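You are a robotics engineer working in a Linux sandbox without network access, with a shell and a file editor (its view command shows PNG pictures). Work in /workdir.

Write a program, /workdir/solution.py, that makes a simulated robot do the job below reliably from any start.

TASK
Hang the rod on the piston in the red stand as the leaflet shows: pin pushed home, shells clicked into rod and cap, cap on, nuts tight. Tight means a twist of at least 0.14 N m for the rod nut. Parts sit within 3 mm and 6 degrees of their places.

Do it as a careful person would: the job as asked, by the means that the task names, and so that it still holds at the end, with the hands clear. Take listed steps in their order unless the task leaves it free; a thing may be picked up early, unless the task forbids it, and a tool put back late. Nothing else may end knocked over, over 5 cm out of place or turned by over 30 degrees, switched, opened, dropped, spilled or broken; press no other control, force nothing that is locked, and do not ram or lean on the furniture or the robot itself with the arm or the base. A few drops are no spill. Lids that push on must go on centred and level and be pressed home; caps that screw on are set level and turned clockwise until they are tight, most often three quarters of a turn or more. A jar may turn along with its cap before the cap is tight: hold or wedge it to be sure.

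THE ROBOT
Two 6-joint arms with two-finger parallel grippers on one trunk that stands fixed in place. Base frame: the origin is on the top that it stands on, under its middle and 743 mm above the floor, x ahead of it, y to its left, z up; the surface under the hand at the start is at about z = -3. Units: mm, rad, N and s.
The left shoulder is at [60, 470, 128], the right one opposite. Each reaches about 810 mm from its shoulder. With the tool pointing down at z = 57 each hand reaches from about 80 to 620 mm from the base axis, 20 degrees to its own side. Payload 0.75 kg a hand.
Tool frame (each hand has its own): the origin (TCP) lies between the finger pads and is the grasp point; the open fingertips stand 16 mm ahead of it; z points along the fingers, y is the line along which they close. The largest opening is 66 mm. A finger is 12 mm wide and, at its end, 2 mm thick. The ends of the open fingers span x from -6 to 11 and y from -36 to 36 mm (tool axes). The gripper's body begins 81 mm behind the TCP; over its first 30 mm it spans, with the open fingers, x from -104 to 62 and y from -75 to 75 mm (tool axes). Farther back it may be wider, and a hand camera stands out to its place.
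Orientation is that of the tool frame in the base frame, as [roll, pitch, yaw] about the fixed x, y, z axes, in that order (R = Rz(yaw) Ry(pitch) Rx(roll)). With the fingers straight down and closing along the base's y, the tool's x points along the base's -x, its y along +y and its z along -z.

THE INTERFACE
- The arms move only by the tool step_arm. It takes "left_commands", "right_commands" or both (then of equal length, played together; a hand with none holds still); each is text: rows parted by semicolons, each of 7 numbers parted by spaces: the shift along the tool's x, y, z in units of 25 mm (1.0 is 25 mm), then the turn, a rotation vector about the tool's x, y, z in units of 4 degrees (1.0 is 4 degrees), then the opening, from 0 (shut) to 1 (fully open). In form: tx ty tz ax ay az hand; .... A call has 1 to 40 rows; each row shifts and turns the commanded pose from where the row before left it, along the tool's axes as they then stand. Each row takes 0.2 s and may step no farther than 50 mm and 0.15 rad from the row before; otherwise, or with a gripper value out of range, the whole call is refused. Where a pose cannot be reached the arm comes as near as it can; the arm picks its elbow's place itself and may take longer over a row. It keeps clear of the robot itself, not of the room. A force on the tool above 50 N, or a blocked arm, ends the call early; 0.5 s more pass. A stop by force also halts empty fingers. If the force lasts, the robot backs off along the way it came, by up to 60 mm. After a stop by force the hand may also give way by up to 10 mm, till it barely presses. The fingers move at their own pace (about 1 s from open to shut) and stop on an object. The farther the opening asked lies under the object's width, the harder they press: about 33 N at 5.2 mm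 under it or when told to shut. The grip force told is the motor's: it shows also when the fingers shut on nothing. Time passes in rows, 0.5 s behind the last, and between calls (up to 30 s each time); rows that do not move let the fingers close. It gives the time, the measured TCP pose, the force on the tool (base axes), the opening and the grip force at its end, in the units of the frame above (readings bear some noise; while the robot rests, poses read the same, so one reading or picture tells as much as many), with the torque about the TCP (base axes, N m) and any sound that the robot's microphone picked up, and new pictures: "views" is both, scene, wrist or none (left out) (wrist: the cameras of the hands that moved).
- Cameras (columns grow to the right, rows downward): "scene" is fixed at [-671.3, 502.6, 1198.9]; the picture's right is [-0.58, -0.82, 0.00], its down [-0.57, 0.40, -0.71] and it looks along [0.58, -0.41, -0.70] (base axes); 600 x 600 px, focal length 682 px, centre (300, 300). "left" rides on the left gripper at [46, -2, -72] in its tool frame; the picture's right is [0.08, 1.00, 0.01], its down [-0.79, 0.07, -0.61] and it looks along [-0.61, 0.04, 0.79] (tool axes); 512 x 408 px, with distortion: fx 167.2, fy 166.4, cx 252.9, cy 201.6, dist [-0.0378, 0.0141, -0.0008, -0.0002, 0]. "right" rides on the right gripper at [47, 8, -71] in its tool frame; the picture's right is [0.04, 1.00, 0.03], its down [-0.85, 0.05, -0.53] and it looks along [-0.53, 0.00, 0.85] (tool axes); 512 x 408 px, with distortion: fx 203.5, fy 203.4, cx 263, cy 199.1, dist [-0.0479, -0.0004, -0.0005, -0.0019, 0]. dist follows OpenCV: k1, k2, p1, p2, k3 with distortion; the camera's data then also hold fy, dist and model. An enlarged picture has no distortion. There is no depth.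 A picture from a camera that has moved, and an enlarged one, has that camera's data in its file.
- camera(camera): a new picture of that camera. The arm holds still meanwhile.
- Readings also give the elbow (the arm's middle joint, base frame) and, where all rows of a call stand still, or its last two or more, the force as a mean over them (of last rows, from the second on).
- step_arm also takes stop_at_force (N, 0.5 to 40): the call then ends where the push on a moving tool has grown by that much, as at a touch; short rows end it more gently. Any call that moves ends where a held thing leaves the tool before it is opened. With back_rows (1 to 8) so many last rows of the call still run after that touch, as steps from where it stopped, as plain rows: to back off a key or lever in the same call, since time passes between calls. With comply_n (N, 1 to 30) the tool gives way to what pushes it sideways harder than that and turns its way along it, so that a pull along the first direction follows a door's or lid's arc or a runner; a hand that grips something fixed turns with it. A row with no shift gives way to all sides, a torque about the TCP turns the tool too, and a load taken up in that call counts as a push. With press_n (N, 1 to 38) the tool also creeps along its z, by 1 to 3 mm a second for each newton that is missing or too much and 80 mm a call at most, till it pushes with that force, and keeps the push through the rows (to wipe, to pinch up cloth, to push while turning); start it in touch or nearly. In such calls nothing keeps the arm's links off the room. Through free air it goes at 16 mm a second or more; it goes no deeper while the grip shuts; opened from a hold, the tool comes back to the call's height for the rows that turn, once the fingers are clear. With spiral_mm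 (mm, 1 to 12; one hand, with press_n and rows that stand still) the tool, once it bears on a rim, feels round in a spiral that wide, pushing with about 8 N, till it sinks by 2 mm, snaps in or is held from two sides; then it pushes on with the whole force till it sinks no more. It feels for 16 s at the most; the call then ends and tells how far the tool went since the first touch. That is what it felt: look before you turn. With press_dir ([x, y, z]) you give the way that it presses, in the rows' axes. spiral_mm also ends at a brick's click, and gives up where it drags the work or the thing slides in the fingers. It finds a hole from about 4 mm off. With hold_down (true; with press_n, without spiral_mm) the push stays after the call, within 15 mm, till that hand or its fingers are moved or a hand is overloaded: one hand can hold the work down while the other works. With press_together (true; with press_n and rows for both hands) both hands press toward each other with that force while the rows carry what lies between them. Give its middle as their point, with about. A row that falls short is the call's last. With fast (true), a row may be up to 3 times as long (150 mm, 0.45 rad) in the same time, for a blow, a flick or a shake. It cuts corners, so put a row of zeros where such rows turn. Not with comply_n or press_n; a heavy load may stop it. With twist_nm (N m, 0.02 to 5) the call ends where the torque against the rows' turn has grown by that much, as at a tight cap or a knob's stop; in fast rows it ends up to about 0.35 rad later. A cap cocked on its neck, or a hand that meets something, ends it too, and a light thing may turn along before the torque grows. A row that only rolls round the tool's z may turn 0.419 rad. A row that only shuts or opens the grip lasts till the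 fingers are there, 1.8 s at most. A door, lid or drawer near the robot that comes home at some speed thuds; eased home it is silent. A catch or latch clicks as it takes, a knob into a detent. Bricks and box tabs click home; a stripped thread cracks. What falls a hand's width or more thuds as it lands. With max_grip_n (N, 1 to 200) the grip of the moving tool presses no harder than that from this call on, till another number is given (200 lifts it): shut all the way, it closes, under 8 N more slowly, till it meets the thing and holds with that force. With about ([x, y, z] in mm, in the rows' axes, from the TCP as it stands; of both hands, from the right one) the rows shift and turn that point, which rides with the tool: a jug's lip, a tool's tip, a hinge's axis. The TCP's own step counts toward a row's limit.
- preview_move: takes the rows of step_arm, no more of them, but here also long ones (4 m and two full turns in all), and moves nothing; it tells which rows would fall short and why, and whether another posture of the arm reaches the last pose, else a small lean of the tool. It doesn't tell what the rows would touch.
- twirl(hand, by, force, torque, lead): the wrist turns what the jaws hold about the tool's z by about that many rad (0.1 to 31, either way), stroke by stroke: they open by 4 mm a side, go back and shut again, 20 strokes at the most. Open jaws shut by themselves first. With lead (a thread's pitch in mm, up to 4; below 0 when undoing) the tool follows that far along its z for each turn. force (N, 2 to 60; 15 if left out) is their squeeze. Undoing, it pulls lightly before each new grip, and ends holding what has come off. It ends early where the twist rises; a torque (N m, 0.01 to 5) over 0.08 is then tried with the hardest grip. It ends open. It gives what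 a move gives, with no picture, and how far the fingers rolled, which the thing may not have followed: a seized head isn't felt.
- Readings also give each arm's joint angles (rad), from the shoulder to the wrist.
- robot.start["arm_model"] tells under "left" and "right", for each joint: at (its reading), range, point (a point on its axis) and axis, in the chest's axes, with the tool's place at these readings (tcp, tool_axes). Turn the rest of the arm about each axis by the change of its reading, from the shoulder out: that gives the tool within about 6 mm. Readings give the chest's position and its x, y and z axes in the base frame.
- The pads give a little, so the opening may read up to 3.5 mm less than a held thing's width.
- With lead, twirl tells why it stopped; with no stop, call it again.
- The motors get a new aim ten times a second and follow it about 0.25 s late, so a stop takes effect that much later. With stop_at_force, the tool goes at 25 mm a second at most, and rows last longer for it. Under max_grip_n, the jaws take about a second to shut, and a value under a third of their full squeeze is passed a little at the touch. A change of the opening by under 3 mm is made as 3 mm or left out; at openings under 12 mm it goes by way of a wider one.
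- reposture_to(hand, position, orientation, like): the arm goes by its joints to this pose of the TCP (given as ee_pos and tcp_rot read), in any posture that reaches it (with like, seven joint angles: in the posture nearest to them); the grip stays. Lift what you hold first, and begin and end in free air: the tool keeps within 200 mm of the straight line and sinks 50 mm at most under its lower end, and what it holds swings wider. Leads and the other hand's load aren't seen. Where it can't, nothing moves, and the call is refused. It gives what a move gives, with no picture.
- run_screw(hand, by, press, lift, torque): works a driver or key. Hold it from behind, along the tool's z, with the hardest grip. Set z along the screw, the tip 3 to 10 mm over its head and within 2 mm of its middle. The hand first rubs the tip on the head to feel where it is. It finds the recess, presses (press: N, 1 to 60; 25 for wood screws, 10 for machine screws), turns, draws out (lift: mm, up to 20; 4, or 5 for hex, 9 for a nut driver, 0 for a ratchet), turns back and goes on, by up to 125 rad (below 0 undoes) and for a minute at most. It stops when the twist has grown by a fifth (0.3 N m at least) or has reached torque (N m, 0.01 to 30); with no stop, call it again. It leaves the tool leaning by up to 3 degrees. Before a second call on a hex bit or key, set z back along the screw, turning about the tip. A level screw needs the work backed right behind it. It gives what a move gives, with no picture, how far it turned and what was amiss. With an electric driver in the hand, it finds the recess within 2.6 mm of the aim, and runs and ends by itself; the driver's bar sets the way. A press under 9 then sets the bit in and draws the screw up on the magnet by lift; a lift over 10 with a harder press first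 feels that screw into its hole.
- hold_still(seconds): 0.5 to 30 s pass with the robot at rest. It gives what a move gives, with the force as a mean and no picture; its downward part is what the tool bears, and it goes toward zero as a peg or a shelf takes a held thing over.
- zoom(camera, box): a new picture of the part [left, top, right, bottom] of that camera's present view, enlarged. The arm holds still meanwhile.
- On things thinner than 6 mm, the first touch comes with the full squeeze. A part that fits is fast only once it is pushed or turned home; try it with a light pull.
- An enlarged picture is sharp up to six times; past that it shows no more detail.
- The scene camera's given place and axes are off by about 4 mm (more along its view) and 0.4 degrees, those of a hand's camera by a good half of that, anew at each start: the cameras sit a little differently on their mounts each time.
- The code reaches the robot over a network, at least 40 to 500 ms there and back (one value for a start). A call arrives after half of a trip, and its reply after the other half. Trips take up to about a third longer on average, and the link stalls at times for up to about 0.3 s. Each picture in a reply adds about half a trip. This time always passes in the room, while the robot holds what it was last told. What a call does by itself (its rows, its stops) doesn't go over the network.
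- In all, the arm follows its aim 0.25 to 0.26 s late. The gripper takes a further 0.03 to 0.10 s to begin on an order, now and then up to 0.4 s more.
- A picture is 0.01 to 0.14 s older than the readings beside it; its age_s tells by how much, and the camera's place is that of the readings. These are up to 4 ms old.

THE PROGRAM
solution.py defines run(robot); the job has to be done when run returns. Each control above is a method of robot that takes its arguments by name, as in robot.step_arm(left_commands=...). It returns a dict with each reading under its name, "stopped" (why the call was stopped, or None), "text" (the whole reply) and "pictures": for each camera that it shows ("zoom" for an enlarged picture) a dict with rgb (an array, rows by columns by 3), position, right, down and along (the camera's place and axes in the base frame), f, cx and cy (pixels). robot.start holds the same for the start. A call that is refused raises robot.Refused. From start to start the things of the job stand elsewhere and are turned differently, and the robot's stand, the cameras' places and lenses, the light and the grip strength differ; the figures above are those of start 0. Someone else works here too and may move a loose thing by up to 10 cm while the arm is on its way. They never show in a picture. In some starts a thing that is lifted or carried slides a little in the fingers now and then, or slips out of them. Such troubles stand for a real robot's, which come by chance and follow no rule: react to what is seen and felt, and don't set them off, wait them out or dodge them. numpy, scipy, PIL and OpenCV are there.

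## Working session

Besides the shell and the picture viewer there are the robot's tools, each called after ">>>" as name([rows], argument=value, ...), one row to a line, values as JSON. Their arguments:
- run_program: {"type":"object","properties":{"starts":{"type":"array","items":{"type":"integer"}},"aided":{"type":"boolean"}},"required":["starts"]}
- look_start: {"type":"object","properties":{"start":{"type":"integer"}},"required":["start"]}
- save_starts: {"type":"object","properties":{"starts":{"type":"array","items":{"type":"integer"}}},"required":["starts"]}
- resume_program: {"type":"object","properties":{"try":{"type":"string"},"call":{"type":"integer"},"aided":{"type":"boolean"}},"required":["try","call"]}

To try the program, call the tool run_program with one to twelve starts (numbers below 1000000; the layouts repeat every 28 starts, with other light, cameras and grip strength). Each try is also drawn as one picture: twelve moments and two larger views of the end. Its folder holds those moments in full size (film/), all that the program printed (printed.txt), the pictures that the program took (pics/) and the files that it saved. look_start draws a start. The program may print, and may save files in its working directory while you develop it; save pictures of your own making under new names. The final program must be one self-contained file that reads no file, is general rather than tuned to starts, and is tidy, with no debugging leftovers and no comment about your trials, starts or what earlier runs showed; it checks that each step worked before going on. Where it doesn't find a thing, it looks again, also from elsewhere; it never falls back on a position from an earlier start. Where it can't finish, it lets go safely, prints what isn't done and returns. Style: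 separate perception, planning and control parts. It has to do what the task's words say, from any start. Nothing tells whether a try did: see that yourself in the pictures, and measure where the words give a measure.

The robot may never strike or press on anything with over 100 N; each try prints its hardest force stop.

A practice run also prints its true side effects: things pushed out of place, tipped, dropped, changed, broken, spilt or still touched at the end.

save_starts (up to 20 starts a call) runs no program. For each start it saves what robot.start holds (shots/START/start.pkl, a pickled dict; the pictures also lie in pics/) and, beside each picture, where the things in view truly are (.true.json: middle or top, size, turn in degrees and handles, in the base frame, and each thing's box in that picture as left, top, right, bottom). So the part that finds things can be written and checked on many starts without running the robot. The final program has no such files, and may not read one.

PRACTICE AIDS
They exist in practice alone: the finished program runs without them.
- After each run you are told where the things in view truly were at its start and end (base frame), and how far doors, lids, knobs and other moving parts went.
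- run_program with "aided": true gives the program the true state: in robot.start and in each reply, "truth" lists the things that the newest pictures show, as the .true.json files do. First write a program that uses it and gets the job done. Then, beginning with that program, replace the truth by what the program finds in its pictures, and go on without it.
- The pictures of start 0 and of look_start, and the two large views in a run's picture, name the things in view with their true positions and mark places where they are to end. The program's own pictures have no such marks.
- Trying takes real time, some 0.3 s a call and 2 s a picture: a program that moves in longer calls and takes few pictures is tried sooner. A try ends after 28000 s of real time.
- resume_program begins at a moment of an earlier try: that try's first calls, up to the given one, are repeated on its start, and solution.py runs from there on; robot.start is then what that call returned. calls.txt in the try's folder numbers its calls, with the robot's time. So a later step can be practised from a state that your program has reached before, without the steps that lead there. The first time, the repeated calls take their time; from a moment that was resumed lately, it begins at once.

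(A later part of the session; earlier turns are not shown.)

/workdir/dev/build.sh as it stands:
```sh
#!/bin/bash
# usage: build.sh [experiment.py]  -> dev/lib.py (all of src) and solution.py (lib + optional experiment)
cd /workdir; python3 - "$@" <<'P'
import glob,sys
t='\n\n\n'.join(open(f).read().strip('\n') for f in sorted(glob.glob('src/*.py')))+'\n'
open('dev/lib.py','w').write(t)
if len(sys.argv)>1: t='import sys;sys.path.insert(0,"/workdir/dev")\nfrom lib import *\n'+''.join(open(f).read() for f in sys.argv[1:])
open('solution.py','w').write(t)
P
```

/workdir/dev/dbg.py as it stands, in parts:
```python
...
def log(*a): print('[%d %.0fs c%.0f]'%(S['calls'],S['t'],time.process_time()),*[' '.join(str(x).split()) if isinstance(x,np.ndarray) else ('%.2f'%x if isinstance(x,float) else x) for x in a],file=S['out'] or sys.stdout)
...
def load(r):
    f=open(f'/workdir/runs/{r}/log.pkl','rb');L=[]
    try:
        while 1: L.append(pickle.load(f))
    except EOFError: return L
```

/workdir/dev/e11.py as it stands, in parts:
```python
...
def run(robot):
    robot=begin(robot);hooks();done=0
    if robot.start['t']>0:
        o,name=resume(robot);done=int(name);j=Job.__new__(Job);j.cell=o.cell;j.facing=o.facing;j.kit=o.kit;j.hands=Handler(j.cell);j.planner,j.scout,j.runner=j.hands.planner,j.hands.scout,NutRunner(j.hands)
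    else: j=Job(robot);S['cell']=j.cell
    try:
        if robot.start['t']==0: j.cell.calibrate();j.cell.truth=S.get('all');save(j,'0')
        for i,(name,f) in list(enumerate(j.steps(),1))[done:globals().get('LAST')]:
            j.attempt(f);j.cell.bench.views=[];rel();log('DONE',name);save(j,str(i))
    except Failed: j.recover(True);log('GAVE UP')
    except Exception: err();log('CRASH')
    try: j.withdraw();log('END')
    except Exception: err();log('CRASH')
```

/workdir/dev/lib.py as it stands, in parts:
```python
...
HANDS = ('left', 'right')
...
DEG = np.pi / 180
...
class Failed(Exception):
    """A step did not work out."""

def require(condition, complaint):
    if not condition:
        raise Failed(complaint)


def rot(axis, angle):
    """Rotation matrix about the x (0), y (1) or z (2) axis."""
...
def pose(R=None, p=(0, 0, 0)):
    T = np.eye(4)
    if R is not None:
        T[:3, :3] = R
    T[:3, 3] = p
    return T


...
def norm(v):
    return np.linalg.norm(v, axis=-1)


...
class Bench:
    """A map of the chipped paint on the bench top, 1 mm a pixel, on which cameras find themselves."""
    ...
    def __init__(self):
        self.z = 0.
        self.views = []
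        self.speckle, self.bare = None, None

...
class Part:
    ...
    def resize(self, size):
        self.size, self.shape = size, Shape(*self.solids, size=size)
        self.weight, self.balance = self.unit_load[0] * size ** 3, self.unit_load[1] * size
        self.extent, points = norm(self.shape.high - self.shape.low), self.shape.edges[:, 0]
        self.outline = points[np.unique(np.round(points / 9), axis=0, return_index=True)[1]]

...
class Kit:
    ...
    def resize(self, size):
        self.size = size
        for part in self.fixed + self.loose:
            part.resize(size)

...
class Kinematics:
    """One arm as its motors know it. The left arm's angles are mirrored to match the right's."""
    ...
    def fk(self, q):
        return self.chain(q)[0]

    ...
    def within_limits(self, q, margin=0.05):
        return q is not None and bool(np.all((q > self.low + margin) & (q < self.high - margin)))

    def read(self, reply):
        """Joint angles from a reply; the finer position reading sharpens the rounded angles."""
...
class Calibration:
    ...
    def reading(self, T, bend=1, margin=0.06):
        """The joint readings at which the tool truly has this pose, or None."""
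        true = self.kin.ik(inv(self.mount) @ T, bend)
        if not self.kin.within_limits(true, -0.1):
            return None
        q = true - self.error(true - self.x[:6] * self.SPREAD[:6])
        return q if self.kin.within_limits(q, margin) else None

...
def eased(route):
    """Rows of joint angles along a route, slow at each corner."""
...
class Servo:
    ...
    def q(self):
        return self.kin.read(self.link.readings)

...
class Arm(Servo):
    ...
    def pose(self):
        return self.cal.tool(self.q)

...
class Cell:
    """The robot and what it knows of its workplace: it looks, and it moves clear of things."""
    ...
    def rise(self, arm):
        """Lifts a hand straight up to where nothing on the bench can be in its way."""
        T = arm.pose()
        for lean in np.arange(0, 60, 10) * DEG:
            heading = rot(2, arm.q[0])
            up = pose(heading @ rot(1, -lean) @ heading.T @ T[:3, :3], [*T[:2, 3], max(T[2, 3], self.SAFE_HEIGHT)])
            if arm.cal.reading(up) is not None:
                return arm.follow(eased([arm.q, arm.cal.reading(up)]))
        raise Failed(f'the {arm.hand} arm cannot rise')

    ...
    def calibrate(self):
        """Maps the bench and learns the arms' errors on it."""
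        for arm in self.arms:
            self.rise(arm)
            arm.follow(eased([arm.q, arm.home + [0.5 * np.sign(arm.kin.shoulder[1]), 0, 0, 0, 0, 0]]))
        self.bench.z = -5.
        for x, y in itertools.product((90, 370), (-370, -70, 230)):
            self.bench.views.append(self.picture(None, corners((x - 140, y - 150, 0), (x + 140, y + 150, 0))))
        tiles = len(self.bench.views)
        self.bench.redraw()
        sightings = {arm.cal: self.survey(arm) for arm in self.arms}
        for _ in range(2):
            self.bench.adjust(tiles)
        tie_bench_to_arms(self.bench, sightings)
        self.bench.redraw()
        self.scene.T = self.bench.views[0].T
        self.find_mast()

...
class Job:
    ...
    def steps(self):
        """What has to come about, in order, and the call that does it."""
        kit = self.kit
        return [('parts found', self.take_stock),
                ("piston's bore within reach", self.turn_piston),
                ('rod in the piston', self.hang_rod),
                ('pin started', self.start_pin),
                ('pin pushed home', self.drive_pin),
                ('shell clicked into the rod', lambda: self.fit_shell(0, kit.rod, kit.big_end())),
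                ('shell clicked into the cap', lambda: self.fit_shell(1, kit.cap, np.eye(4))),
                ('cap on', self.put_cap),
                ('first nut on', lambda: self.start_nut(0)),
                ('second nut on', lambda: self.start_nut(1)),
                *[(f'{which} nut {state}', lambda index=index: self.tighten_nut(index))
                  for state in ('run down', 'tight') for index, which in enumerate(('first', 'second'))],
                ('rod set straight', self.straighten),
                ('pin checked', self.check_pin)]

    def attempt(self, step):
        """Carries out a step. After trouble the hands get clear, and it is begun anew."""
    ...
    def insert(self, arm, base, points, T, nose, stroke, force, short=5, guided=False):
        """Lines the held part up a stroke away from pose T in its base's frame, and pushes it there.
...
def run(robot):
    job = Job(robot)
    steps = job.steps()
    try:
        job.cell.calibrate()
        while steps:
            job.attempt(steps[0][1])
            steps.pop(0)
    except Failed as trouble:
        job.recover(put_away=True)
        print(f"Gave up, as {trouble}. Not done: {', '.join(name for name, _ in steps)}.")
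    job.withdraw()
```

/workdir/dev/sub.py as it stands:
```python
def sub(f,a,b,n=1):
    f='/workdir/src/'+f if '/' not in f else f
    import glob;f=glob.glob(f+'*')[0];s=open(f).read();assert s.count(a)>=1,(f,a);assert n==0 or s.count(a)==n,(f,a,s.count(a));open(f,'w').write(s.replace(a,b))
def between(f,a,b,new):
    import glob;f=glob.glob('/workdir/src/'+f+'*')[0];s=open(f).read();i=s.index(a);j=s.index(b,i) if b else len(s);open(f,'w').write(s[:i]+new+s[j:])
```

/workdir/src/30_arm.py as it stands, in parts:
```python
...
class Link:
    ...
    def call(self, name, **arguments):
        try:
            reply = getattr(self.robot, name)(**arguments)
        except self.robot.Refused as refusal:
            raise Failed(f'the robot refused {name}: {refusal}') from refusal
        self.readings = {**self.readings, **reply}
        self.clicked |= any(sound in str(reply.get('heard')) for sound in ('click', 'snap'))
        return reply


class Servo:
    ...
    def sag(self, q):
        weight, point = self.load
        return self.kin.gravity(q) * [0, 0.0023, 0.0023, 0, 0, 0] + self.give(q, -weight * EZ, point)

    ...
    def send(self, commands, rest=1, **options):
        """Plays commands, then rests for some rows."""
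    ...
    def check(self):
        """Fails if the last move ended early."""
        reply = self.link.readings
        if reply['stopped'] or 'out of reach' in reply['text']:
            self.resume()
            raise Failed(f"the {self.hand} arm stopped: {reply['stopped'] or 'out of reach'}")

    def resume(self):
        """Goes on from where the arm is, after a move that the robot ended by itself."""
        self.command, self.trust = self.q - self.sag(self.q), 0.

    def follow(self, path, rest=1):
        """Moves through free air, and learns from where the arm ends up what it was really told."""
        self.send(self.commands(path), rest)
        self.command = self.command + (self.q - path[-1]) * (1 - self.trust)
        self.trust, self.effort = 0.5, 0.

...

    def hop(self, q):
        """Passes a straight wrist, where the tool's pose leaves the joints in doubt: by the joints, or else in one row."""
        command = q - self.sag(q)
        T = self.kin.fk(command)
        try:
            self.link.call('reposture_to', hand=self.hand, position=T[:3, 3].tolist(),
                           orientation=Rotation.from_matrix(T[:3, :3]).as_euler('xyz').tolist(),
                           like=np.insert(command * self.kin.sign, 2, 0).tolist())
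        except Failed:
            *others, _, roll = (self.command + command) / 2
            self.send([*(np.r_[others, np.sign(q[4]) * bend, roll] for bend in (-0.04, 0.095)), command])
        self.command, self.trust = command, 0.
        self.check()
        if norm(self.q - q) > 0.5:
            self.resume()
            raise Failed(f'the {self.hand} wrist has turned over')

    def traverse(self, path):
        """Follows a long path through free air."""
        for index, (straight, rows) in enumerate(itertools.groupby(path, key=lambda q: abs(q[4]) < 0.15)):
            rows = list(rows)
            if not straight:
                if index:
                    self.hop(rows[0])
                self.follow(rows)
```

>>> run_program(starts=[201,203,206,207,209,210,211,212,205,208,216,197])

```text
start 201: the program ran to its end; ended at 1650 s after 1008 calls; force stops 0; side effects: none; picture: runs/049_start201/film.png
truly, at the start (base frame, mm): studded rod middle [188.0, 222.0, 9.0], turned -164.0 degrees; wrist pin middle [122.0, 315.0, 20.0], turned -85.0 degrees; rod cap middle [375.0, -149.0, 13.0], turned 12.0 degrees; bearing shell middle [252.0, -15.0, 9.0], turned -133.0 degrees; bearing shell middle [56.0, -325.0, 9.0], turned 49.0 degrees; rod nut middle [359.0, 21.0, 4.0], turned 158.0 degrees; rod nut middle [314.0, -363.0, 4.0], turned -45.0 degrees; leaflet middle [455.0, 350.0, 136.0], turned -88.0 degrees; lead chart middle [732.0, 351.0, 126.0], turned 95.0 degrees
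truly, at the end (base frame, mm): studded rod middle [160.0, -3.0, 110.0], turned -174.0 degrees; wrist pin middle [161.0, -2.0, 39.0], turned 96.0 degrees; rod cap middle [160.0, -3.0, 178.0], turned 6.0 degrees; bearing shell middle [160.0, -3.0, 174.0], turned 6.0 degrees; bearing shell middle [160.0, -3.0, 151.0], turned -174.0 degrees; rod nut middle [157.0, 27.0, 192.0], turned -153.0 degrees; rod nut middle [164.0, -33.0, 192.0], turned 28.0 degrees; leaflet middle [455.0, 350.0, 136.0], turned -88.0 degrees
Trouble: the left arm stopped: out of reach.

start 203: the program ran to its end; ended at 2054 s after 1208 calls; force stops 0; side effects: none; picture: runs/049_start203/film.png
truly, at the start (base frame, mm): studded rod middle [72.0, 173.0, 1.0], turned -174.0 degrees; wrist pin middle [175.0, 338.0, 12.0], turned -94.0 degrees; rod cap middle [312.0, -67.0, 6.0], turned 0.0 degrees; bearing shell middle [197.0, 80.0, 14.0], turned 41.0 degrees; bearing shell middle [61.0, -197.0, 0.0], turned -97.0 degrees; rod nut middle [157.0, -122.0, -4.0], turned -64.0 degrees; rod nut middle [266.0, -92.0, -4.0], turned -162.0 degrees; bare piston middle [161.0, 18.0, 30.0], turned 176.0 degrees; leaflet middle [411.0, 305.0, 114.0], turned -88.0 degrees
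truly, at the end (base frame, mm): studded rod middle [161.0, 18.0, 106.0], turned -5.0 degrees; wrist pin middle [161.0, 18.0, 32.0], turned 85.0 degrees; rod cap middle [161.0, 19.0, 175.0], turned 175.0 degrees; bearing shell middle [161.0, 19.0, 171.0], turned 175.0 degrees; bearing shell middle [161.0, 18.0, 148.0], turned 176.0 degrees; rod nut middle [159.0, -12.0, 190.0], turned 129.0 degrees; rod nut middle [164.0, 49.0, 190.0], turned 69.0 degrees; leaflet middle [411.0, 305.0, 114.0], turned -88.0 degrees
Trouble: the right arm stopped: out of reach.
Trouble: the shell is not where it should be.
Trouble: the nut does not go onto its stud.

start 206: the program ran to its end; ended at 1664 s after 965 calls; force stops 0; side effects: none; picture: runs/049_start206/film.png
truly, at the start (base frame, mm): studded rod middle [47.0, 214.0, 6.0], turned -172.0 degrees; wrist pin middle [115.0, 341.0, 17.0], turned -84.0 degrees; rod cap middle [399.0, -263.0, 10.0], turned 169.0 degrees; bearing shell middle [296.0, -94.0, 6.0], turned 97.0 degrees; bearing shell middle [305.0, -28.0, 6.0], turned 140.0 degrees; rod nut middle [262.0, -267.0, 1.0], turned 164.0 degrees; rod nut middle [188.0, -123.0, 1.0], turned -65.0 degrees; leaflet middle [358.0, 322.0, 133.0], turned -100.0 degrees; bare piston middle [158.0, 24.0, 33.0], turned -174.0 degrees
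truly, at the end (base frame, mm): studded rod middle [159.0, 24.0, 106.0], turned 7.0 degrees; wrist pin middle [159.0, 24.0, 36.0], turned 97.0 degrees; rod cap middle [159.0, 25.0, 172.0], turned -173.0 degrees; bearing shell middle [159.0, 25.0, 168.0], turned -173.0 degrees; bearing shell middle [159.0, 24.0, 145.0], turned -173.0 degrees; rod nut middle [155.0, 54.0, 185.0], turned 130.0 degrees; rod nut middle [162.0, -5.0, 186.0], turned 129.0 degrees; leaflet middle [358.0, 322.0, 133.0], turned -100.0 degrees

start 207: the program ran to its end; ended at 1837 s after 1027 calls; force stops 0; side effects: none; picture: runs/049_start207/film.png
truly, at the start (base frame, mm): studded rod middle [240.0, 90.0, 1.0], turned 163.0 degrees; wrist pin middle [165.0, 239.0, 12.0], turned -96.0 degrees; rod cap middle [297.0, -228.0, 5.0], turned 110.0 degrees; bearing shell middle [212.0, -510.0, 1.0], turned 133.0 degrees; bearing shell middle [113.0, -222.0, 1.0], turned 103.0 degrees; rod nut middle [289.0, -69.0, -4.0], turned 47.0 degrees; rod nut middle [54.0, -172.0, -4.0], turned 138.0 degrees; leaflet middle [471.0, 225.0, 118.0], turned -98.0 degrees; bare piston middle [142.0, -80.0, 28.0], turned 174.0 degrees; cross screwdriver middle [350.0, 863.0, 5.0], turned 84.0 degrees; scrap tray middle [490.0, 859.0, 8.0], turned -96.0 degrees
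truly, at the end (base frame, mm): studded rod middle [141.0, -81.0, 100.0], turned -5.0 degrees; wrist pin middle [142.0, -80.0, 31.0], turned 85.0 degrees; rod cap middle [141.0, -82.0, 166.0], turned -6.0 degrees; bearing shell middle [141.0, -81.0, 140.0], turned 175.0 degrees; bearing shell middle [141.0, -82.0, 163.0], turned 174.0 degrees; rod nut middle [144.0, -52.0, 181.0], turned -80.0 degrees; rod nut middle [139.0, -111.0, 180.0], turned -81.0 degrees; leaflet middle [471.0, 225.0, 118.0], turned -98.0 degrees
Trouble: the left arm stopped: stopped in row 7 (left hand): the held thing left the tool; the commanded pose is now the measured one.
Trouble: the shell is not where it should be.

start 209: the program ran to its end; ended at 1572 s after 980 calls; force stops 0; side effects: none; picture: runs/049_start209/film.png
truly, at the start (base frame, mm): studded rod middle [248.0, 216.0, 8.0], turned 173.0 degrees; wrist pin middle [138.0, 355.0, 20.0], turned -84.0 degrees; rod cap middle [305.0, 59.0, 13.0], turned 9.0 degrees; bearing shell middle [243.0, -19.0, 21.0], turned -38.0 degrees; bearing shell middle [210.0, -350.0, 9.0], turned -120.0 degrees; rod nut middle [366.0, -87.0, 3.0], turned 56.0 degrees; rod nut middle [370.0, 35.0, 3.0], turned 21.0 degrees; bare piston middle [180.0, 38.0, 37.0], turned -174.0 degrees; leaflet middle [452.0, 405.0, 139.0], turned -85.0 degrees
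truly, at the end (base frame, mm): studded rod middle [181.0, 39.0, 115.0], turned -176.0 degrees; wrist pin middle [180.0, 37.0, 40.0], turned 94.0 degrees; rod cap middle [180.0, 40.0, 186.0], turned -176.0 degrees; bearing shell middle [181.0, 40.0, 158.0], turned 4.0 degrees; bearing shell middle [180.0, 40.0, 181.0], turned 5.0 degrees; rod nut middle [183.0, 9.0, 201.0], turned 21.0 degrees; rod nut middle [178.0, 72.0, 200.0], turned -98.0 degrees; leaflet middle [452.0, 405.0, 139.0], turned -85.0 degrees

start 210: the program ran to its end; ended at 1923 s after 970 calls; force stops 0; side effects: none; picture: runs/049_start210/film.png
truly, at the start (base frame, mm): studded rod middle [150.0, 161.0, 11.0], turned 179.0 degrees; wrist pin middle [139.0, 270.0, 22.0], turned -88.0 degrees; rod cap middle [56.0, -158.0, 16.0], turned -83.0 degrees; bearing shell middle [163.0, -265.0, 11.0], turned 155.0 degrees; bearing shell middle [218.0, -482.0, 11.0], turned -45.0 degrees; rod nut middle [312.0, -261.0, 6.0], turned 30.0 degrees; rod nut middle [198.0, -338.0, 6.0], turned -166.0 degrees; leaflet middle [474.0, 289.0, 142.0], turned -89.0 degrees; lead chart middle [750.0, 269.0, 134.0], turned 92.0 degrees
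truly, at the end (base frame, mm): studded rod middle [158.0, -50.0, 117.0], turned 2.0 degrees; wrist pin middle [157.0, -50.0, 43.0], turned -88.0 degrees; rod cap middle [158.0, -50.0, 188.0], turned 2.0 degrees; bearing shell middle [158.0, -49.0, 160.0], turned -177.0 degrees; bearing shell middle [158.0, -50.0, 184.0], turned -178.0 degrees; rod nut middle [159.0, -81.0, 203.0], turned 15.0 degrees; rod nut middle [157.0, -18.0, 203.0], turned 75.0 degrees; leaflet middle [474.0, 289.0, 142.0], turned -89.0 degrees
Trouble: the nut does not go onto its stud.

start 211: the program ran to its end; ended at 1981 s after 1086 calls; force stops 0; side effects: none; picture: runs/049_start211/film.png
truly, at the start (base frame, mm): studded rod middle [182.0, 152.0, 10.0], turned -175.0 degrees; wrist pin middle [153.0, 292.0, 21.0], turned -92.0 degrees; rod cap middle [228.0, -123.0, 15.0], turned 83.0 degrees; bearing shell middle [295.0, -262.0, 10.0], turned -163.0 degrees; bearing shell middle [177.0, -243.0, 10.0], turned 116.0 degrees; rod nut middle [56.0, -311.0, 5.0], turned -26.0 degrees; rod nut middle [244.0, -60.0, 5.0], turned 42.0 degrees; leaflet middle [463.0, 177.0, 139.0], turned -83.0 degrees; bare piston middle [151.0, -28.0, 38.0], turned 178.0 degrees
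truly, at the end (base frame, mm): studded rod middle [152.0, -27.0, 113.0], turned -4.0 degrees; wrist pin middle [151.0, -28.0, 41.0], turned 86.0 degrees; rod cap middle [152.0, -25.0, 180.0], turned -4.0 degrees; bearing shell middle [152.0, -25.0, 177.0], turned 176.0 degrees; bearing shell middle [152.0, -26.0, 153.0], turned -4.0 degrees; rod nut middle [150.0, -55.0, 195.0], turned -152.0 degrees; rod nut middle [154.0, 5.0, 194.0], turned -157.0 degrees; leaflet middle [463.0, 177.0, 139.0], turned -83.0 degrees
Trouble: the right arm stopped: stopped in row 6 (right hand): the held thing left the tool; the commanded pose is now the measured one.

start 212: the program ran to its end; ended at 1852 s after 997 calls; force stops 0; side effects: none; picture: runs/049_start212/film.png
truly, at the start (base frame, mm): studded rod middle [76.0, 185.0, 11.0], turned -147.0 degrees; rod cap middle [269.0, -75.0, 16.0], turned -162.0 degrees; bearing shell middle [274.0, 78.0, 11.0], turned 70.0 degrees; bearing shell middle [206.0, -446.0, 11.0], turned 100.0 degrees; rod nut middle [259.0, -256.0, 6.0], turned -34.0 degrees; rod nut middle [287.0, -330.0, 6.0], turned -142.0 degrees; leaflet middle [458.0, 255.0, 136.0], turned -102.0 degrees
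truly, at the end (base frame, mm): studded rod middle [164.0, -9.0, 120.0], turned -180.0 degrees; wrist pin middle [163.0, -8.0, 44.0], turned -90.0 degrees; rod cap middle [164.0, -9.0, 192.0], turned 0.0 degrees; bearing shell middle [164.0, -9.0, 164.0], turned 0.0 degrees; bearing shell middle [164.0, -9.0, 188.0], turned 180.0 degrees; rod nut middle [164.0, 23.0, 208.0], turned 48.0 degrees; rod nut middle [164.0, -41.0, 207.0], turned 107.0 degrees; leaflet middle [458.0, 255.0, 136.0], turned -102.0 degrees

start 205: the program ran to its end; ended at 2865 s after 1515 calls; force stops 0; side effects: none; picture: runs/049_start205/film.png
truly, at the start (base frame, mm): studded rod middle [119.0, 185.0, 8.0], turned -176.0 degrees; wrist pin middle [148.0, 306.0, 19.0], turned -93.0 degrees; rod cap middle [277.0, 133.0, 12.0], turned -156.0 degrees; bearing shell middle [109.0, 101.0, 8.0], turned 179.0 degrees; bearing shell middle [223.0, -86.0, 6.0], turned -92.0 degrees; rod nut middle [274.0, -172.0, 3.0], turned -53.0 degrees; rod nut middle [40.0, -234.0, 3.0], turned 138.0 degrees; leaflet middle [486.0, 165.0, 119.0], turned -86.0 degrees; bare piston middle [140.0, -14.0, 37.0], turned 177.0 degrees
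truly, at the end (base frame, mm): studded rod middle [138.0, -13.0, 115.0], turned 177.0 degrees; wrist pin middle [139.0, -14.0, 40.0], turned -93.0 degrees; rod cap middle [138.0, -12.0, 186.0], turned 177.0 degrees; bearing shell middle [138.0, -13.0, 158.0], turned 178.0 degrees; bearing shell middle [138.0, -12.0, 182.0], turned 177.0 degrees; rod nut middle [140.0, 19.0, 201.0], turned -107.0 degrees; rod nut middle [137.0, -44.0, 202.0], turned 12.0 degrees
Trouble: the left arm stopped: stopped in row 10 (left hand): the held thing left the tool; the commanded pose is now the measured one.
Trouble: the left arm stopped: stopped in row 7 (left hand): the held thing left the tool; the commanded pose is now the measured one.
Trouble: the left arm stopped: stopped in row 6 (left hand): the held thing left the tool; the commanded pose is now the measured one.

start 208: the program ran to its end; ended at 36 s after 8 calls; force stops 0; side effects: none; picture: runs/049_start208/film.png
truly, at the start (base frame, mm): studded rod middle [108.0, 177.0, 7.0], turned 161.0 degrees; wrist pin middle [179.0, 332.0, 19.0], turned -92.0 degrees; rod cap middle [336.0, -87.0, 12.0], turned 36.0 degrees; bearing shell middle [188.0, -305.0, 8.0], turned -2.0 degrees; bearing shell middle [202.0, -424.0, 8.0], turned -110.0 degrees; rod nut middle [77.0, -7.0, 2.0], turned -94.0 degrees; bare piston middle [176.0, 11.0, 37.0], turned 178.0 degrees; leaflet middle [377.0, 218.0, 121.0], turned -81.0 degrees
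truly, at the end (base frame, mm): studded rod middle [108.0, 177.0, 7.0], turned 161.0 degrees; wrist pin middle [179.0, 332.0, 19.0], turned -92.0 degrees; rod cap middle [336.0, -87.0, 12.0], turned 36.0 degrees; bearing shell middle [188.0, -305.0, 8.0], turned -2.0 degrees; bearing shell middle [202.0, -424.0, 8.0], turned -110.0 degrees; rod nut middle [77.0, -7.0, 2.0], turned -94.0 degrees; leaflet middle [377.0, 218.0, 121.0], turned -81.0 degrees
Gave up, as the left arm stopped: stopped in row 37 (left hand): the arm was blocked; the commanded pose is now the measured one. Not done: parts found, piston's bore within reach, rod in the piston, pin started, pin pushed home, shell clicked into the rod, shell clicked into the cap, cap on, first nut on, second nut on, first nut run down, second nut run down, first nut tight, second nut tight, rod set straight, pin checked.

start 216: the program ran to its end; ended at 2077 s after 1233 calls; force stops 0; side effects: none; picture: runs/049_start216/film.png
truly, at the start (base frame, mm): studded rod middle [141.0, 180.0, 5.0], turned 146.0 degrees; wrist pin middle [103.0, 323.0, 17.0], turned -89.0 degrees; rod cap middle [271.0, -38.0, 10.0], turned -94.0 degrees; bearing shell middle [80.0, -75.0, 19.0], turned 129.0 degrees; bearing shell middle [237.0, -260.0, 6.0], turned 61.0 degrees; rod nut middle [151.0, -280.0, 0.0], turned 31.0 degrees; rod nut middle [133.0, -352.0, 0.0], turned -103.0 degrees; leaflet middle [395.0, 332.0, 134.0], turned -92.0 degrees; lead chart middle [714.0, 316.0, 137.0], turned 91.0 degrees
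truly, at the end (base frame, mm): studded rod middle [118.0, 4.0, 116.0], turned 2.0 degrees; wrist pin middle [119.0, 3.0, 39.0], turned -88.0 degrees; rod cap middle [118.0, 5.0, 190.0], turned -178.0 degrees; bearing shell middle [118.0, 5.0, 186.0], turned -178.0 degrees; bearing shell middle [118.0, 5.0, 161.0], turned 3.0 degrees; rod nut middle [119.0, -27.0, 206.0], turned 99.0 degrees; rod nut middle [117.0, 38.0, 205.0], turned -127.0 degrees; leaflet middle [395.0, 332.0, 134.0], turned -92.0 degrees

start 197: the program ran to its end; ended at 2300 s after 1346 calls; force stops 0; side effects: none; picture: runs/049_start197/film.png
truly, at the start (base frame, mm): studded rod middle [399.0, -150.0, 6.0], turned -12.0 degrees; wrist pin middle [382.0, -251.0, 18.0], turned 89.0 degrees; rod cap middle [528.0, 372.0, 11.0], turned 177.0 degrees; bearing shell middle [484.0, 234.0, 7.0], turned 135.0 degrees; bearing shell middle [398.0, 317.0, 7.0], turned 178.0 degrees; rod nut middle [529.0, 126.0, 1.0], turned -134.0 degrees; rod nut middle [273.0, 130.0, 1.0], turned 61.0 degrees; leaflet middle [176.0, -106.0, 125.0], turned 90.0 degrees; bare piston middle [377.0, 69.0, 36.0], turned -1.0 degrees
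truly, at the end (base frame, mm): studded rod middle [378.0, 69.0, 114.0], turned -1.0 degrees; wrist pin middle [379.0, 69.0, 38.0], turned 90.0 degrees; rod cap middle [378.0, 70.0, 185.0], turned 179.0 degrees; bearing shell middle [378.0, 70.0, 181.0], turned -1.0 degrees; bearing shell middle [378.0, 70.0, 157.0], turned 179.0 degrees; rod nut middle [379.0, 102.0, 200.0], turned -134.0 degrees; rod nut middle [378.0, 38.0, 200.0], turned 61.0 degrees
Trouble: the left arm stopped: stopped in row 7 (left hand): the held thing left the tool; the commanded pose is now the measured one.
Trouble: the cap is not where it should be.
```

```bash
cd /workdir; cp solution.py dev/solution_049.py; ls runs/049_start208 runs/049_start208/*/ | head -40; cut -c1-400 runs/049_start208/calls.txt
```

```text
runs/049_start208:
calls.txt
film
film.png
pics
printed.txt
solution.py

runs/049_start208/film/:
00_0s.png
01_0s.png
02_12s.png
03_12s.png
04_12s.png
05_25s.png
06_25s.png
07_36s.png
08_36s.png
09_36s.png
10_36s.png
11_36s.png

runs/049_start208/pics/:
000_left.json
000_left.png
000_right.json
000_right.png
000_scene.json
000_scene.png
1 3.7 s step_arm
2 12.2 s step_arm
3 13.6 s step_arm
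4 15.0 s step_arm
5 16.4 s step_arm
6 24.7 s step_arm
7 27.1 s step_arm
8 36.4 s step_arm
```

View /workdir/runs/049_start208/film.png

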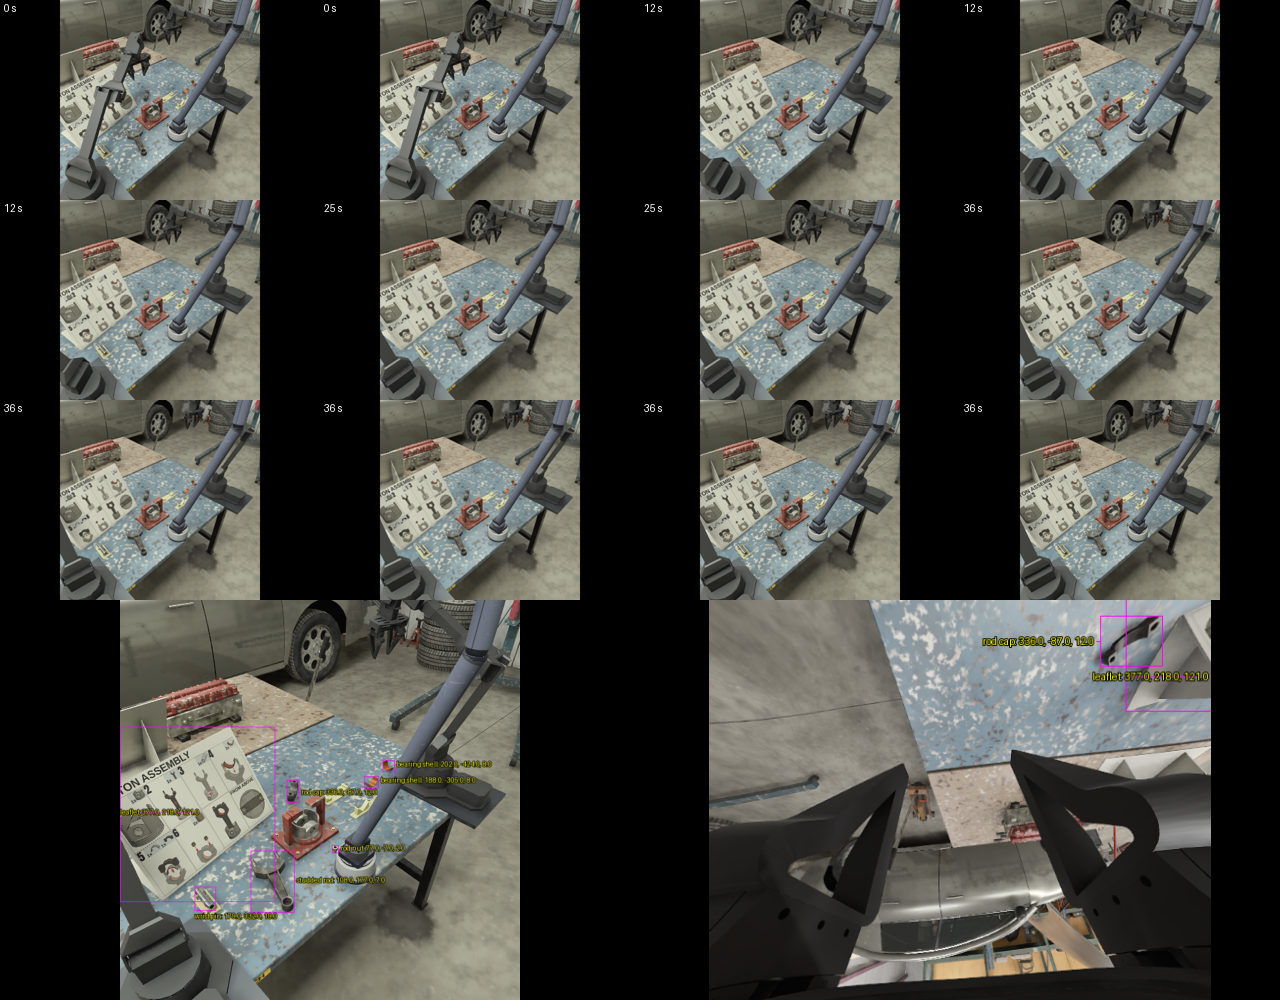

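>>> save_starts(starts=[208])

```text
shots/208: start.pkl, pics/000_scene.true.json, pics/000_right.true.json, pics/000_left.true.json
```

```bash
cd /workdir/dev; cat > /tmp/t.py <<'EOF'
from dbg import *
np.set_printoptions(precision=2,suppress=True,linewidth=150)
st=pickle.load(open('/workdir/shots/208/start.pkl','rb'))
for k,v in st.items():
    if k not in('pictures','arm_model','text'): print(k,v)
class R: start=st;Refused=Exception
c=Cell(R());a=c.arms[0];T=a.pose();print(a.q,a.kin.low,a.kin.high)
for lean in np.arange(0,60,10)*DEG:
    h=rot(2,a.q[0]);up=pose(h@rot(1,-lean)@h.T@T[:3,:3],[*T[:2,3],max(T[2,3],335)]);q=a.cal.reading(up)
    if q is not None: break
print(lean/DEG,q)
P=eased([q,a.home+[0.5,0,0,0,0,0]]);print(len(P))
for i,p in enumerate(P,1):
    if i%3==1: print(i,p,a.kin.fk(p)[:3,3].round())
print(st['pictures']['scene']['position'])
EOF
PYTHONPATH=.:$PYTHONPATH python3 /tmp/t.py
```

```text
stopped None
t 0.0
left_ee_pos [288.1, -1.2, 227.8]
left_tcp_rot [3.128, -0.007, 3.133]
left_wrist_force [0.8, -0.7, -0.3]
left_wrist_torque [0.1, 0.04, -0.01]
left_width 65.9
left_finger_force 0.1
left_joint angles [1.119, 0.859, 0.0, 0.195, 0.002, 2.105, 1.11]
left_elbow [176.0, 231.0, 278.9]
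right_ee_pos [413.6, -409.6, 262.0]
right_tcp_rot [-3.134, -0.019, -3.138]
right_wrist_force [0.1, -0.4, 0.2]
right_wrist_torque [-0.01, -0.05, 0.0]
right_width 65.9
right_finger_force 0.1
right_joint angles [0.171, 0.017, 0.0, 1.436, -0.003, 1.707, 0.166]
right_elbow [124.0, -459.0, 426.9]
chest position [0.1, 0.0, 128.2]
chest axes [[1.0, 0.0, 0.0], [0.0, 1.0, 0.0], [0.0, 0.0, 1.0]]
[-1.12  0.86  0.19 -0.    2.1  -1.11] [-3.05 -1.82  0.35 -3.05 -1.83 -3.05] [3.05 1.22 3.11 3.05 2.2  3.05]
29.999999999999996 [-1.12  0.31  0.87 -0.    1.45 -1.11]
30
1 [-1.1   0.3   0.87 -0.    1.46 -1.1 ] [297.   7. 336.]
4 [-1.    0.26  0.91 -0.    1.48 -1.03] [334.  45. 341.]
7 [-0.85  0.2   0.96 -0.    1.52 -0.93] [378. 107. 349.]
10 [-0.67  0.13  1.03 -0.    1.56 -0.8 ] [416. 189. 356.]
13 [-0.46  0.04  1.11 -0.    1.62 -0.66] [436. 285. 363.]
16 [-0.24 -0.05  1.18 -0.    1.67 -0.5 ] [432. 380. 368.]
19 [-0.02 -0.14  1.26 -0.    1.72 -0.36] [406. 463. 372.]
22 [ 0.17 -0.22  1.33 -0.    1.77 -0.22] [369. 524. 373.]
25 [ 0.33 -0.28  1.39 -0.    1.81 -0.11] [331. 564. 372.]
28 [ 0.45 -0.33  1.43 -0.    1.84 -0.03] [300. 586. 371.]
[-351.3  490.   722.7]
```

>>> save_starts(starts=[1000,1001,1002,1003,1004,1005,1006,1007,1008,1009,1010,1011,1012,1013,1015,1016,1017,1018,1019,1020])

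```text
shots/1000: start.pkl, pics/000_scene.true.json, pics/000_right.true.json, pics/000_left.true.json
shots/1001: start.pkl, pics/000_scene.true.json, pics/000_right.true.json, pics/000_left.true.json
shots/1002: start.pkl, pics/000_scene.true.json, pics/000_right.true.json, pics/000_left.true.json
shots/1003: start.pkl, pics/000_scene.true.json, pics/000_right.true.json, pics/000_left.true.json
shots/1004: start.pkl, pics/000_scene.true.json, pics/000_right.true.json, pics/000_left.true.json
shots/1005: start.pkl, pics/000_scene.true.json, pics/000_right.true.json, pics/000_left.true.json
shots/1006: start.pkl, pics/000_scene.true.json, pics/000_right.true.json, pics/000_left.true.json
shots/1007: start.pkl, pics/000_scene.true.json, pics/000_right.true.json, pics/000_left.true.json
shots/1008: start.pkl, pics/000_scene.true.json, pics/000_right.true.json, pics/000_left.true.json
shots/1009: start.pkl, pics/000_scene.true.json, pics/000_right.true.json, pics/000_left.true.json
shots/1010: start.pkl, pics/000_scene.true.json, pics/000_right.true.json, pics/000_left.true.json
shots/1011: start.pkl, pics/000_scene.true.json, pics/000_right.true.json, pics/000_left.true.json
shots/1012: start.pkl, pics/000_scene.true.json, pics/000_right.true.json, pics/000_left.true.json
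shots/1013: start.pkl, pics/000_scene.true.json, pics/000_right.true.json, pics/000_left.true.json
shots/1015: start.pkl, pics/000_scene.true.json, pics/000_right.true.json, pics/000_left.true.json
shots/1016: start.pkl, pics/000_scene.true.json, pics/000_right.true.json, pics/000_left.true.json
shots/1017: start.pkl, pics/000_scene.true.json, pics/000_right.true.json, pics/000_left.true.json
shots/1018: start.pkl, pics/000_scene.true.json, pics/000_right.true.json, pics/000_left.true.json
shots/1019: start.pkl, pics/000_scene.true.json, pics/000_right.true.json, pics/000_left.true.json
shots/1020: start.pkl, pics/000_scene.true.json, pics/000_right.true.json, pics/000_left.true.json
```

```bash
cd /workdir/dev; cat > /tmp/t.py <<'EOF'
from dbg import *
import glob
np.set_printoptions(precision=2,suppress=True,linewidth=150)
Q=[]
for f in sorted(glob.glob('/workdir/shots/*/start.pkl')):
    st=pickle.load(open(f,'rb'))
    for h in HANDS: Q.append((f.split('/')[3],h,np.delete(st[h+'_joint angles'],2),np.array(st[h+'_ee_pos'])))
print(st['arm_model']['left']['range'],Kinematics('left',st).crank)
seen=set()
for f in sorted(glob.glob('/workdir/runs/0[34]*/log.pkl')):
    n=f.split('/')[3].split('start')[1]
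    if n in seen: continue
    try: st=pickle.load(open(f,'rb'))[3]
    except Exception as e: continue
    if st['t']>0: continue
    seen.add(n)
    for h in HANDS: Q.append((n,h,np.delete(st[h+'_joint angles'],2),np.array(st[h+'_ee_pos'])))
A=np.array([q[2] for q in Q]);P=np.array([q[3] for q in Q]);print(len(A));print(A.min(0),A.max(0),P.min(0),P.max(0))
for q in sorted(Q,key=lambda q:q[2][2])[:14]: print(*q,int(q[0])%28)
EOF
PYTHONPATH=.:$PYTHONPATH python3 /tmp/t.py
```

```text
[[-3.05433, 3.05433], [-1.81514, 1.22173], [0.0, 0.0], [0.03491, 3.10669], [-3.05433, 3.05433], [-1.8326, 2.19911], [-3.05433, 3.05433]] 0.19578511809037105
242
[-0.11 -0.45  0.2  -0.    1.49 -0.11] [1.12 0.86 1.93 0.   2.12 1.11] [ 248.2 -499.3  201.2] [438.2 471.7 361.3]
208 left [1.12 0.86 0.2  0.   2.1  1.11] [288.1  -1.2 227.8] 12
3 left [0.98 0.84 0.23 0.   2.08 0.97] [351.5  33.5 226.1] 3
80 left [1.12 0.84 0.26 0.   2.07 1.11] [287.5  -2.6 222.4] 24
22 left [0.98 0.81 0.3  0.   2.04 0.97] [351.2  34.8 227.7] 22
107 left [1.1  0.74 0.3  0.   2.12 1.09] [287.6  22.7 259.4] 23
134 left [0.98 0.77 0.37 0.   2.01 0.97] [350.7  37.1 227.7] 22
152 left [1.12 0.76 0.38 0.   2.02 1.11] [287.4   4.1 228.6] 12
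4 left [1.11 0.74 0.39 0.   2.01 1.1 ] [288.3   6.  235. ] 4
4 left [1.11 0.74 0.39 0.   2.01 1.1 ] [288.3   6.  235. ] 4
27 left [1.12 0.76 0.4  0.   2.   1.11] [287.6   1.9 223.8] 27
1009 right [1.11 0.72 0.47 0.   1.98 1.1 ] [286.3  -7.1 227.4] 1
12 left [0.97 0.71 0.47 0.   1.98 0.96] [349.4  44.6 228.5] 12
99 left [1.11 0.7  0.49 0.   1.98 1.1 ] [287.1  10.4 230.5] 15
1007 left [1.11 0.72 0.49 0.   1.96 1.11] [287.4   6.2 223.6] 27
```

```bash
cd /workdir; cd dev; cat > /tmp/p.py <<'EOF'
from sub import *
between('30','    def hop(self, q):','    def traverse(self, path):','''    def reposture(self, q):
        """Goes to some readings by the joints, which a straight elbow or wrist does not leave in doubt."""
        command = q - self.sag(q)
        T = self.kin.fk(command)
        self.link.call('reposture_to', hand=self.hand, position=T[:3, 3].tolist(),
                       orientation=Rotation.from_matrix(T[:3, :3]).as_euler('xyz').tolist(),
                       like=np.insert(command * self.kin.sign, 2, 0).tolist())
        self.command, self.trust = command, 0.
        self.check()

    def hop(self, q):
        """Passes a straight wrist: by the joints, or in one row if the robot refuses that."""
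        try:
            self.reposture(q)
        except Refusal:
            command = q - self.sag(q)
            *others, _, roll = (self.command + command) / 2
            self.send([*(np.r_[others, np.sign(q[4]) * bend, roll] for bend in (-0.04, 0.095)), command])
            self.trust = 0.
        if norm(self.q - q) > 0.5:
            self.resume()
            raise Failed(f'the {self.hand} wrist has turned over')

''')
sub('30',"raise Failed(f'the robot refused","raise Refusal(f'the robot refused")
sub('00','''def require(''','''class Refusal(Failed):
    """The robot did not take a call, and nothing has moved."""


def require(''')
sub('32','''            if arm.cal.reading(up) is not None:
                return arm.follow(eased([arm.q, arm.cal.reading(up)]))
''','''            q = arm.cal.reading(up)
            if q is not None:
                return arm.follow(eased([arm.q, q])) if arm.kin.within_limits(arm.q, 0) else arm.reposture(q)
''')
sub('32','''        self.bench.z = -5.
''','''        self.bench = Bench()
''')
sub('10','''        self.z = 0.
''','''        self.z = -5.  # a first guess, until the map is tied to the arms
''')
sub('36','''        return [('parts found', self.take_stock),''','''        return [('bench mapped', self.cell.calibrate),
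                ('parts found', self.take_stock),''')
sub('36','''        job.cell.calibrate()
''','')
EOF
PYTHONPATH=.:$PYTHONPATH python3 /tmp/p.py; grep -n "def traverse" ../src/30_arm.py; python3 - <<'EOF'
s=open('/workdir/dev/e11.py').read()
s=s.replace("if robot.start['t']==0: j.cell.calibrate();","if robot.start['t']==0: j.attempt(j.cell.calibrate);").replace("enumerate(j.steps(),1)","enumerate(j.steps()[1:],1)")
open('/workdir/dev/e11.py','w').write(s)
EOF
cat last.py; echo 'LAST=1' > last.py; cd ..; dev/build.sh dev/e11.py dev/last.py; grep -n "Trouble\|out of reach" runs/049_start20[13]/calls.txt | head
```

```text
133:    def traverse(self, path):
LAST=5
```

```bash
cd /workdir; cat dev/last.py; tail -5 solution.py; sed -n 105,145p src/30_arm.py; grep -n "reposture\|Bench()" src/32_cell.py; tail -16 src/36_job.py; ls runs | tail -3
```

```text
LAST=1
    except Failed: j.recover(True);log('GAVE UP')
    except Exception: err();log('CRASH')
    try: j.withdraw();log('END')
    except Exception: err();log('CRASH')
LAST=1

    def bear(self, path, force, point, rest=1):
        """Follows a path, bearing down with a point of the tool."""
        self.send([command + self.give(q, -force * EZ, point) for q, command in zip(path, self.commands(path))], rest)

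    def reposture(self, q):
        """Goes to some readings by the joints, which a straight elbow or wrist does not leave in doubt."""
        command = q - self.sag(q)
        T = self.kin.fk(command)
        self.link.call('reposture_to', hand=self.hand, position=T[:3, 3].tolist(),
                       orientation=Rotation.from_matrix(T[:3, :3]).as_euler('xyz').tolist(),
                       like=np.insert(command * self.kin.sign, 2, 0).tolist())
        self.command, self.trust = command, 0.
        self.check()

    def hop(self, q):
        """Passes a straight wrist: by the joints, or in one row if the robot refuses that."""
        try:
            self.reposture(q)
        except Refusal:
            command = q - self.sag(q)
            *others, _, roll = (self.command + command) / 2
            self.send([*(np.r_[others, np.sign(q[4]) * bend, roll] for bend in (-0.04, 0.095)), command])
            self.trust = 0.
        if norm(self.q - q) > 0.5:
            self.resume()
            raise Failed(f'the {self.hand} wrist has turned over')

    def traverse(self, path):
        """Follows a long path through free air."""
        for index, (straight, rows) in enumerate(itertools.groupby(path, key=lambda q: abs(q[4]) < 0.15)):
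            rows = list(rows)
            if not straight:
                if index:
                    self.hop(rows[0])
                self.follow(rows)
14:        self.bench, self.kit = Bench(), Kit()
138:                return arm.follow(eased([arm.q, q])) if arm.kin.within_limits(arm.q, 0) else arm.reposture(q)
187:        self.bench = Bench()
            self.hands.let_go(arm, 90)
            self.inspect(rod, piston, corners((-35, -40, 25), (35, 40, 200)))
        require(self.sits(rod, upright, 3, 4), 'the rod does not stand straight')


def run(robot):
    job = Job(robot)
    steps = job.steps()
    try:
        while steps:
            job.attempt(steps[0][1])
            steps.pop(0)
    except Failed as trouble:
        job.recover(put_away=True)
        print(f"Gave up, as {trouble}. Not done: {', '.join(name for name, _ in steps)}.")
    job.withdraw()
049_start211
049_start212
049_start216
```

>>> run_program(starts=[208,3,80], aided=true)

```text
start 208: the program ran to its end; ended at 210 s after 75 calls; force stops 0; side effects: none; picture: runs/052_start208/film.png
truly, at the start (base frame, mm): studded rod middle [108.0, 177.0, 7.0], turned 161.0 degrees; wrist pin middle [179.0, 332.0, 19.0], turned -92.0 degrees; rod cap middle [336.0, -87.0, 12.0], turned 36.0 degrees; bearing shell middle [188.0, -305.0, 8.0], turned -2.0 degrees; bearing shell middle [202.0, -424.0, 8.0], turned -110.0 degrees; rod nut middle [77.0, -7.0, 2.0], turned -94.0 degrees; bare piston middle [176.0, 11.0, 37.0], turned 178.0 degrees; leaflet middle [377.0, 218.0, 121.0], turned -81.0 degrees
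truly, at the end (base frame, mm): studded rod middle [108.0, 177.0, 7.0], turned 161.0 degrees; wrist pin middle [179.0, 332.0, 19.0], turned -92.0 degrees; rod cap middle [336.0, -87.0, 12.0], turned 36.0 degrees; bearing shell middle [188.0, -305.0, 8.0], turned -2.0 degrees; bearing shell middle [202.0, -424.0, 8.0], turned -110.0 degrees; rod nut middle [47.0, -100.0, 2.0], turned -5.0 degrees; rod nut middle [77.0, -7.0, 2.0], turned -94.0 degrees; leaflet middle [377.0, 218.0, 121.0], turned -81.0 degrees

start 3: the program ran to its end; ended at 218 s after 71 calls; force stops 0; side effects: none; picture: runs/052_start3/film.png
truly, at the start (base frame, mm): studded rod middle [194.0, 216.0, 3.0], turned 156.0 degrees; wrist pin middle [200.0, 351.0, 14.0], turned -96.0 degrees; rod cap middle [306.0, 60.0, 8.0], turned -49.0 degrees; bearing shell middle [130.0, -106.0, 3.0], turned -64.0 degrees; bearing shell middle [64.0, -335.0, 3.0], turned -61.0 degrees; rod nut middle [249.0, -233.0, -2.0], turned 5.0 degrees; rod nut middle [199.0, -255.0, -2.0], turned -21.0 degrees; bare piston middle [178.0, 32.0, 31.0], turned 174.0 degrees; leaflet middle [513.0, 347.0, 117.0], turned -90.0 degrees
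truly, at the end (base frame, mm): studded rod middle [194.0, 216.0, 3.0], turned 156.0 degrees; wrist pin middle [200.0, 351.0, 14.0], turned -96.0 degrees; rod cap middle [306.0, 60.0, 8.0], turned -49.0 degrees; bearing shell middle [130.0, -106.0, 3.0], turned -64.0 degrees; bearing shell middle [64.0, -335.0, 3.0], turned -61.0 degrees; rod nut middle [249.0, -233.0, -2.0], turned 5.0 degrees; rod nut middle [199.0, -255.0, -2.0], turned -21.0 degrees; leaflet middle [513.0, 347.0, 117.0], turned -90.0 degrees

start 80: the program ran to its end; ended at 221 s after 68 calls; force stops 0; side effects: none; picture: runs/052_start80/film.png
truly, at the start (base frame, mm): studded rod middle [232.0, 186.0, 2.0], turned -179.0 degrees; wrist pin middle [197.0, 339.0, 13.0], turned -96.0 degrees; rod cap middle [328.0, -22.0, 7.0], turned 108.0 degrees; bearing shell middle [103.0, 117.0, 1.0], turned -40.0 degrees; bearing shell middle [162.0, -346.0, 3.0], turned -178.0 degrees; rod nut middle [323.0, -319.0, -3.0], turned 141.0 degrees; bare piston middle [175.0, 20.0, 30.0], turned 174.0 degrees; leaflet middle [546.0, 264.0, 114.0], turned -101.0 degrees
truly, at the end (base frame, mm): studded rod middle [232.0, 186.0, 2.0], turned -179.0 degrees; wrist pin middle [197.0, 339.0, 13.0], turned -96.0 degrees; rod cap middle [328.0, -22.0, 7.0], turned 108.0 degrees; bearing shell middle [103.0, 117.0, 1.0], turned -40.0 degrees; bearing shell middle [162.0, -346.0, 3.0], turned -178.0 degrees; rod nut middle [132.0, -235.0, -3.0], turned 9.0 degrees; rod nut middle [323.0, -319.0, -3.0], turned 141.0 degrees; leaflet middle [546.0, 264.0, 114.0], turned -101.0 degrees
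```

```bash
cd /workdir/dev; cat > /tmp/t.py <<'EOF'
from dbg import *
import json
ims=[]
for n in (1000,1001,1002,1003,1004,1005,1006,1007,1008,1010,1011,1012,1013,1015,1016,1017,1018,1019,1020,208):
    st=pickle.load(open(f'/workdir/shots/{n}/start.pkl','rb'));tr=json.load(open(f'/workdir/shots/{n}/pics/000_scene.true.json'))
    tr=tr if isinstance(tr,list) else tr.get('things',tr)
    L=[t for t in tr if 'leaflet' in str(t.get('name'))]
    if not L: continue
    l,t,r,b=[int(v) for v in L[0]['box']]
    ims.append(cv2.resize(st['pictures']['scene']['rgb'][max(t,0):b,max(l,0):r],(330,300),interpolation=cv2.INTER_CUBIC))
ims=ims[:16];ims+= [ims[0]*0]*(16-len(ims))
cv2.imwrite('/workdir/view/leaflets.png',np.vstack([np.hstack(ims[i:i+4]) for i in range(0,16,4)])[...,::-1])
EOF
PYTHONPATH=.:$PYTHONPATH python3 /tmp/t.py 2>&1 | tail -3
```

```text
(no output)
```

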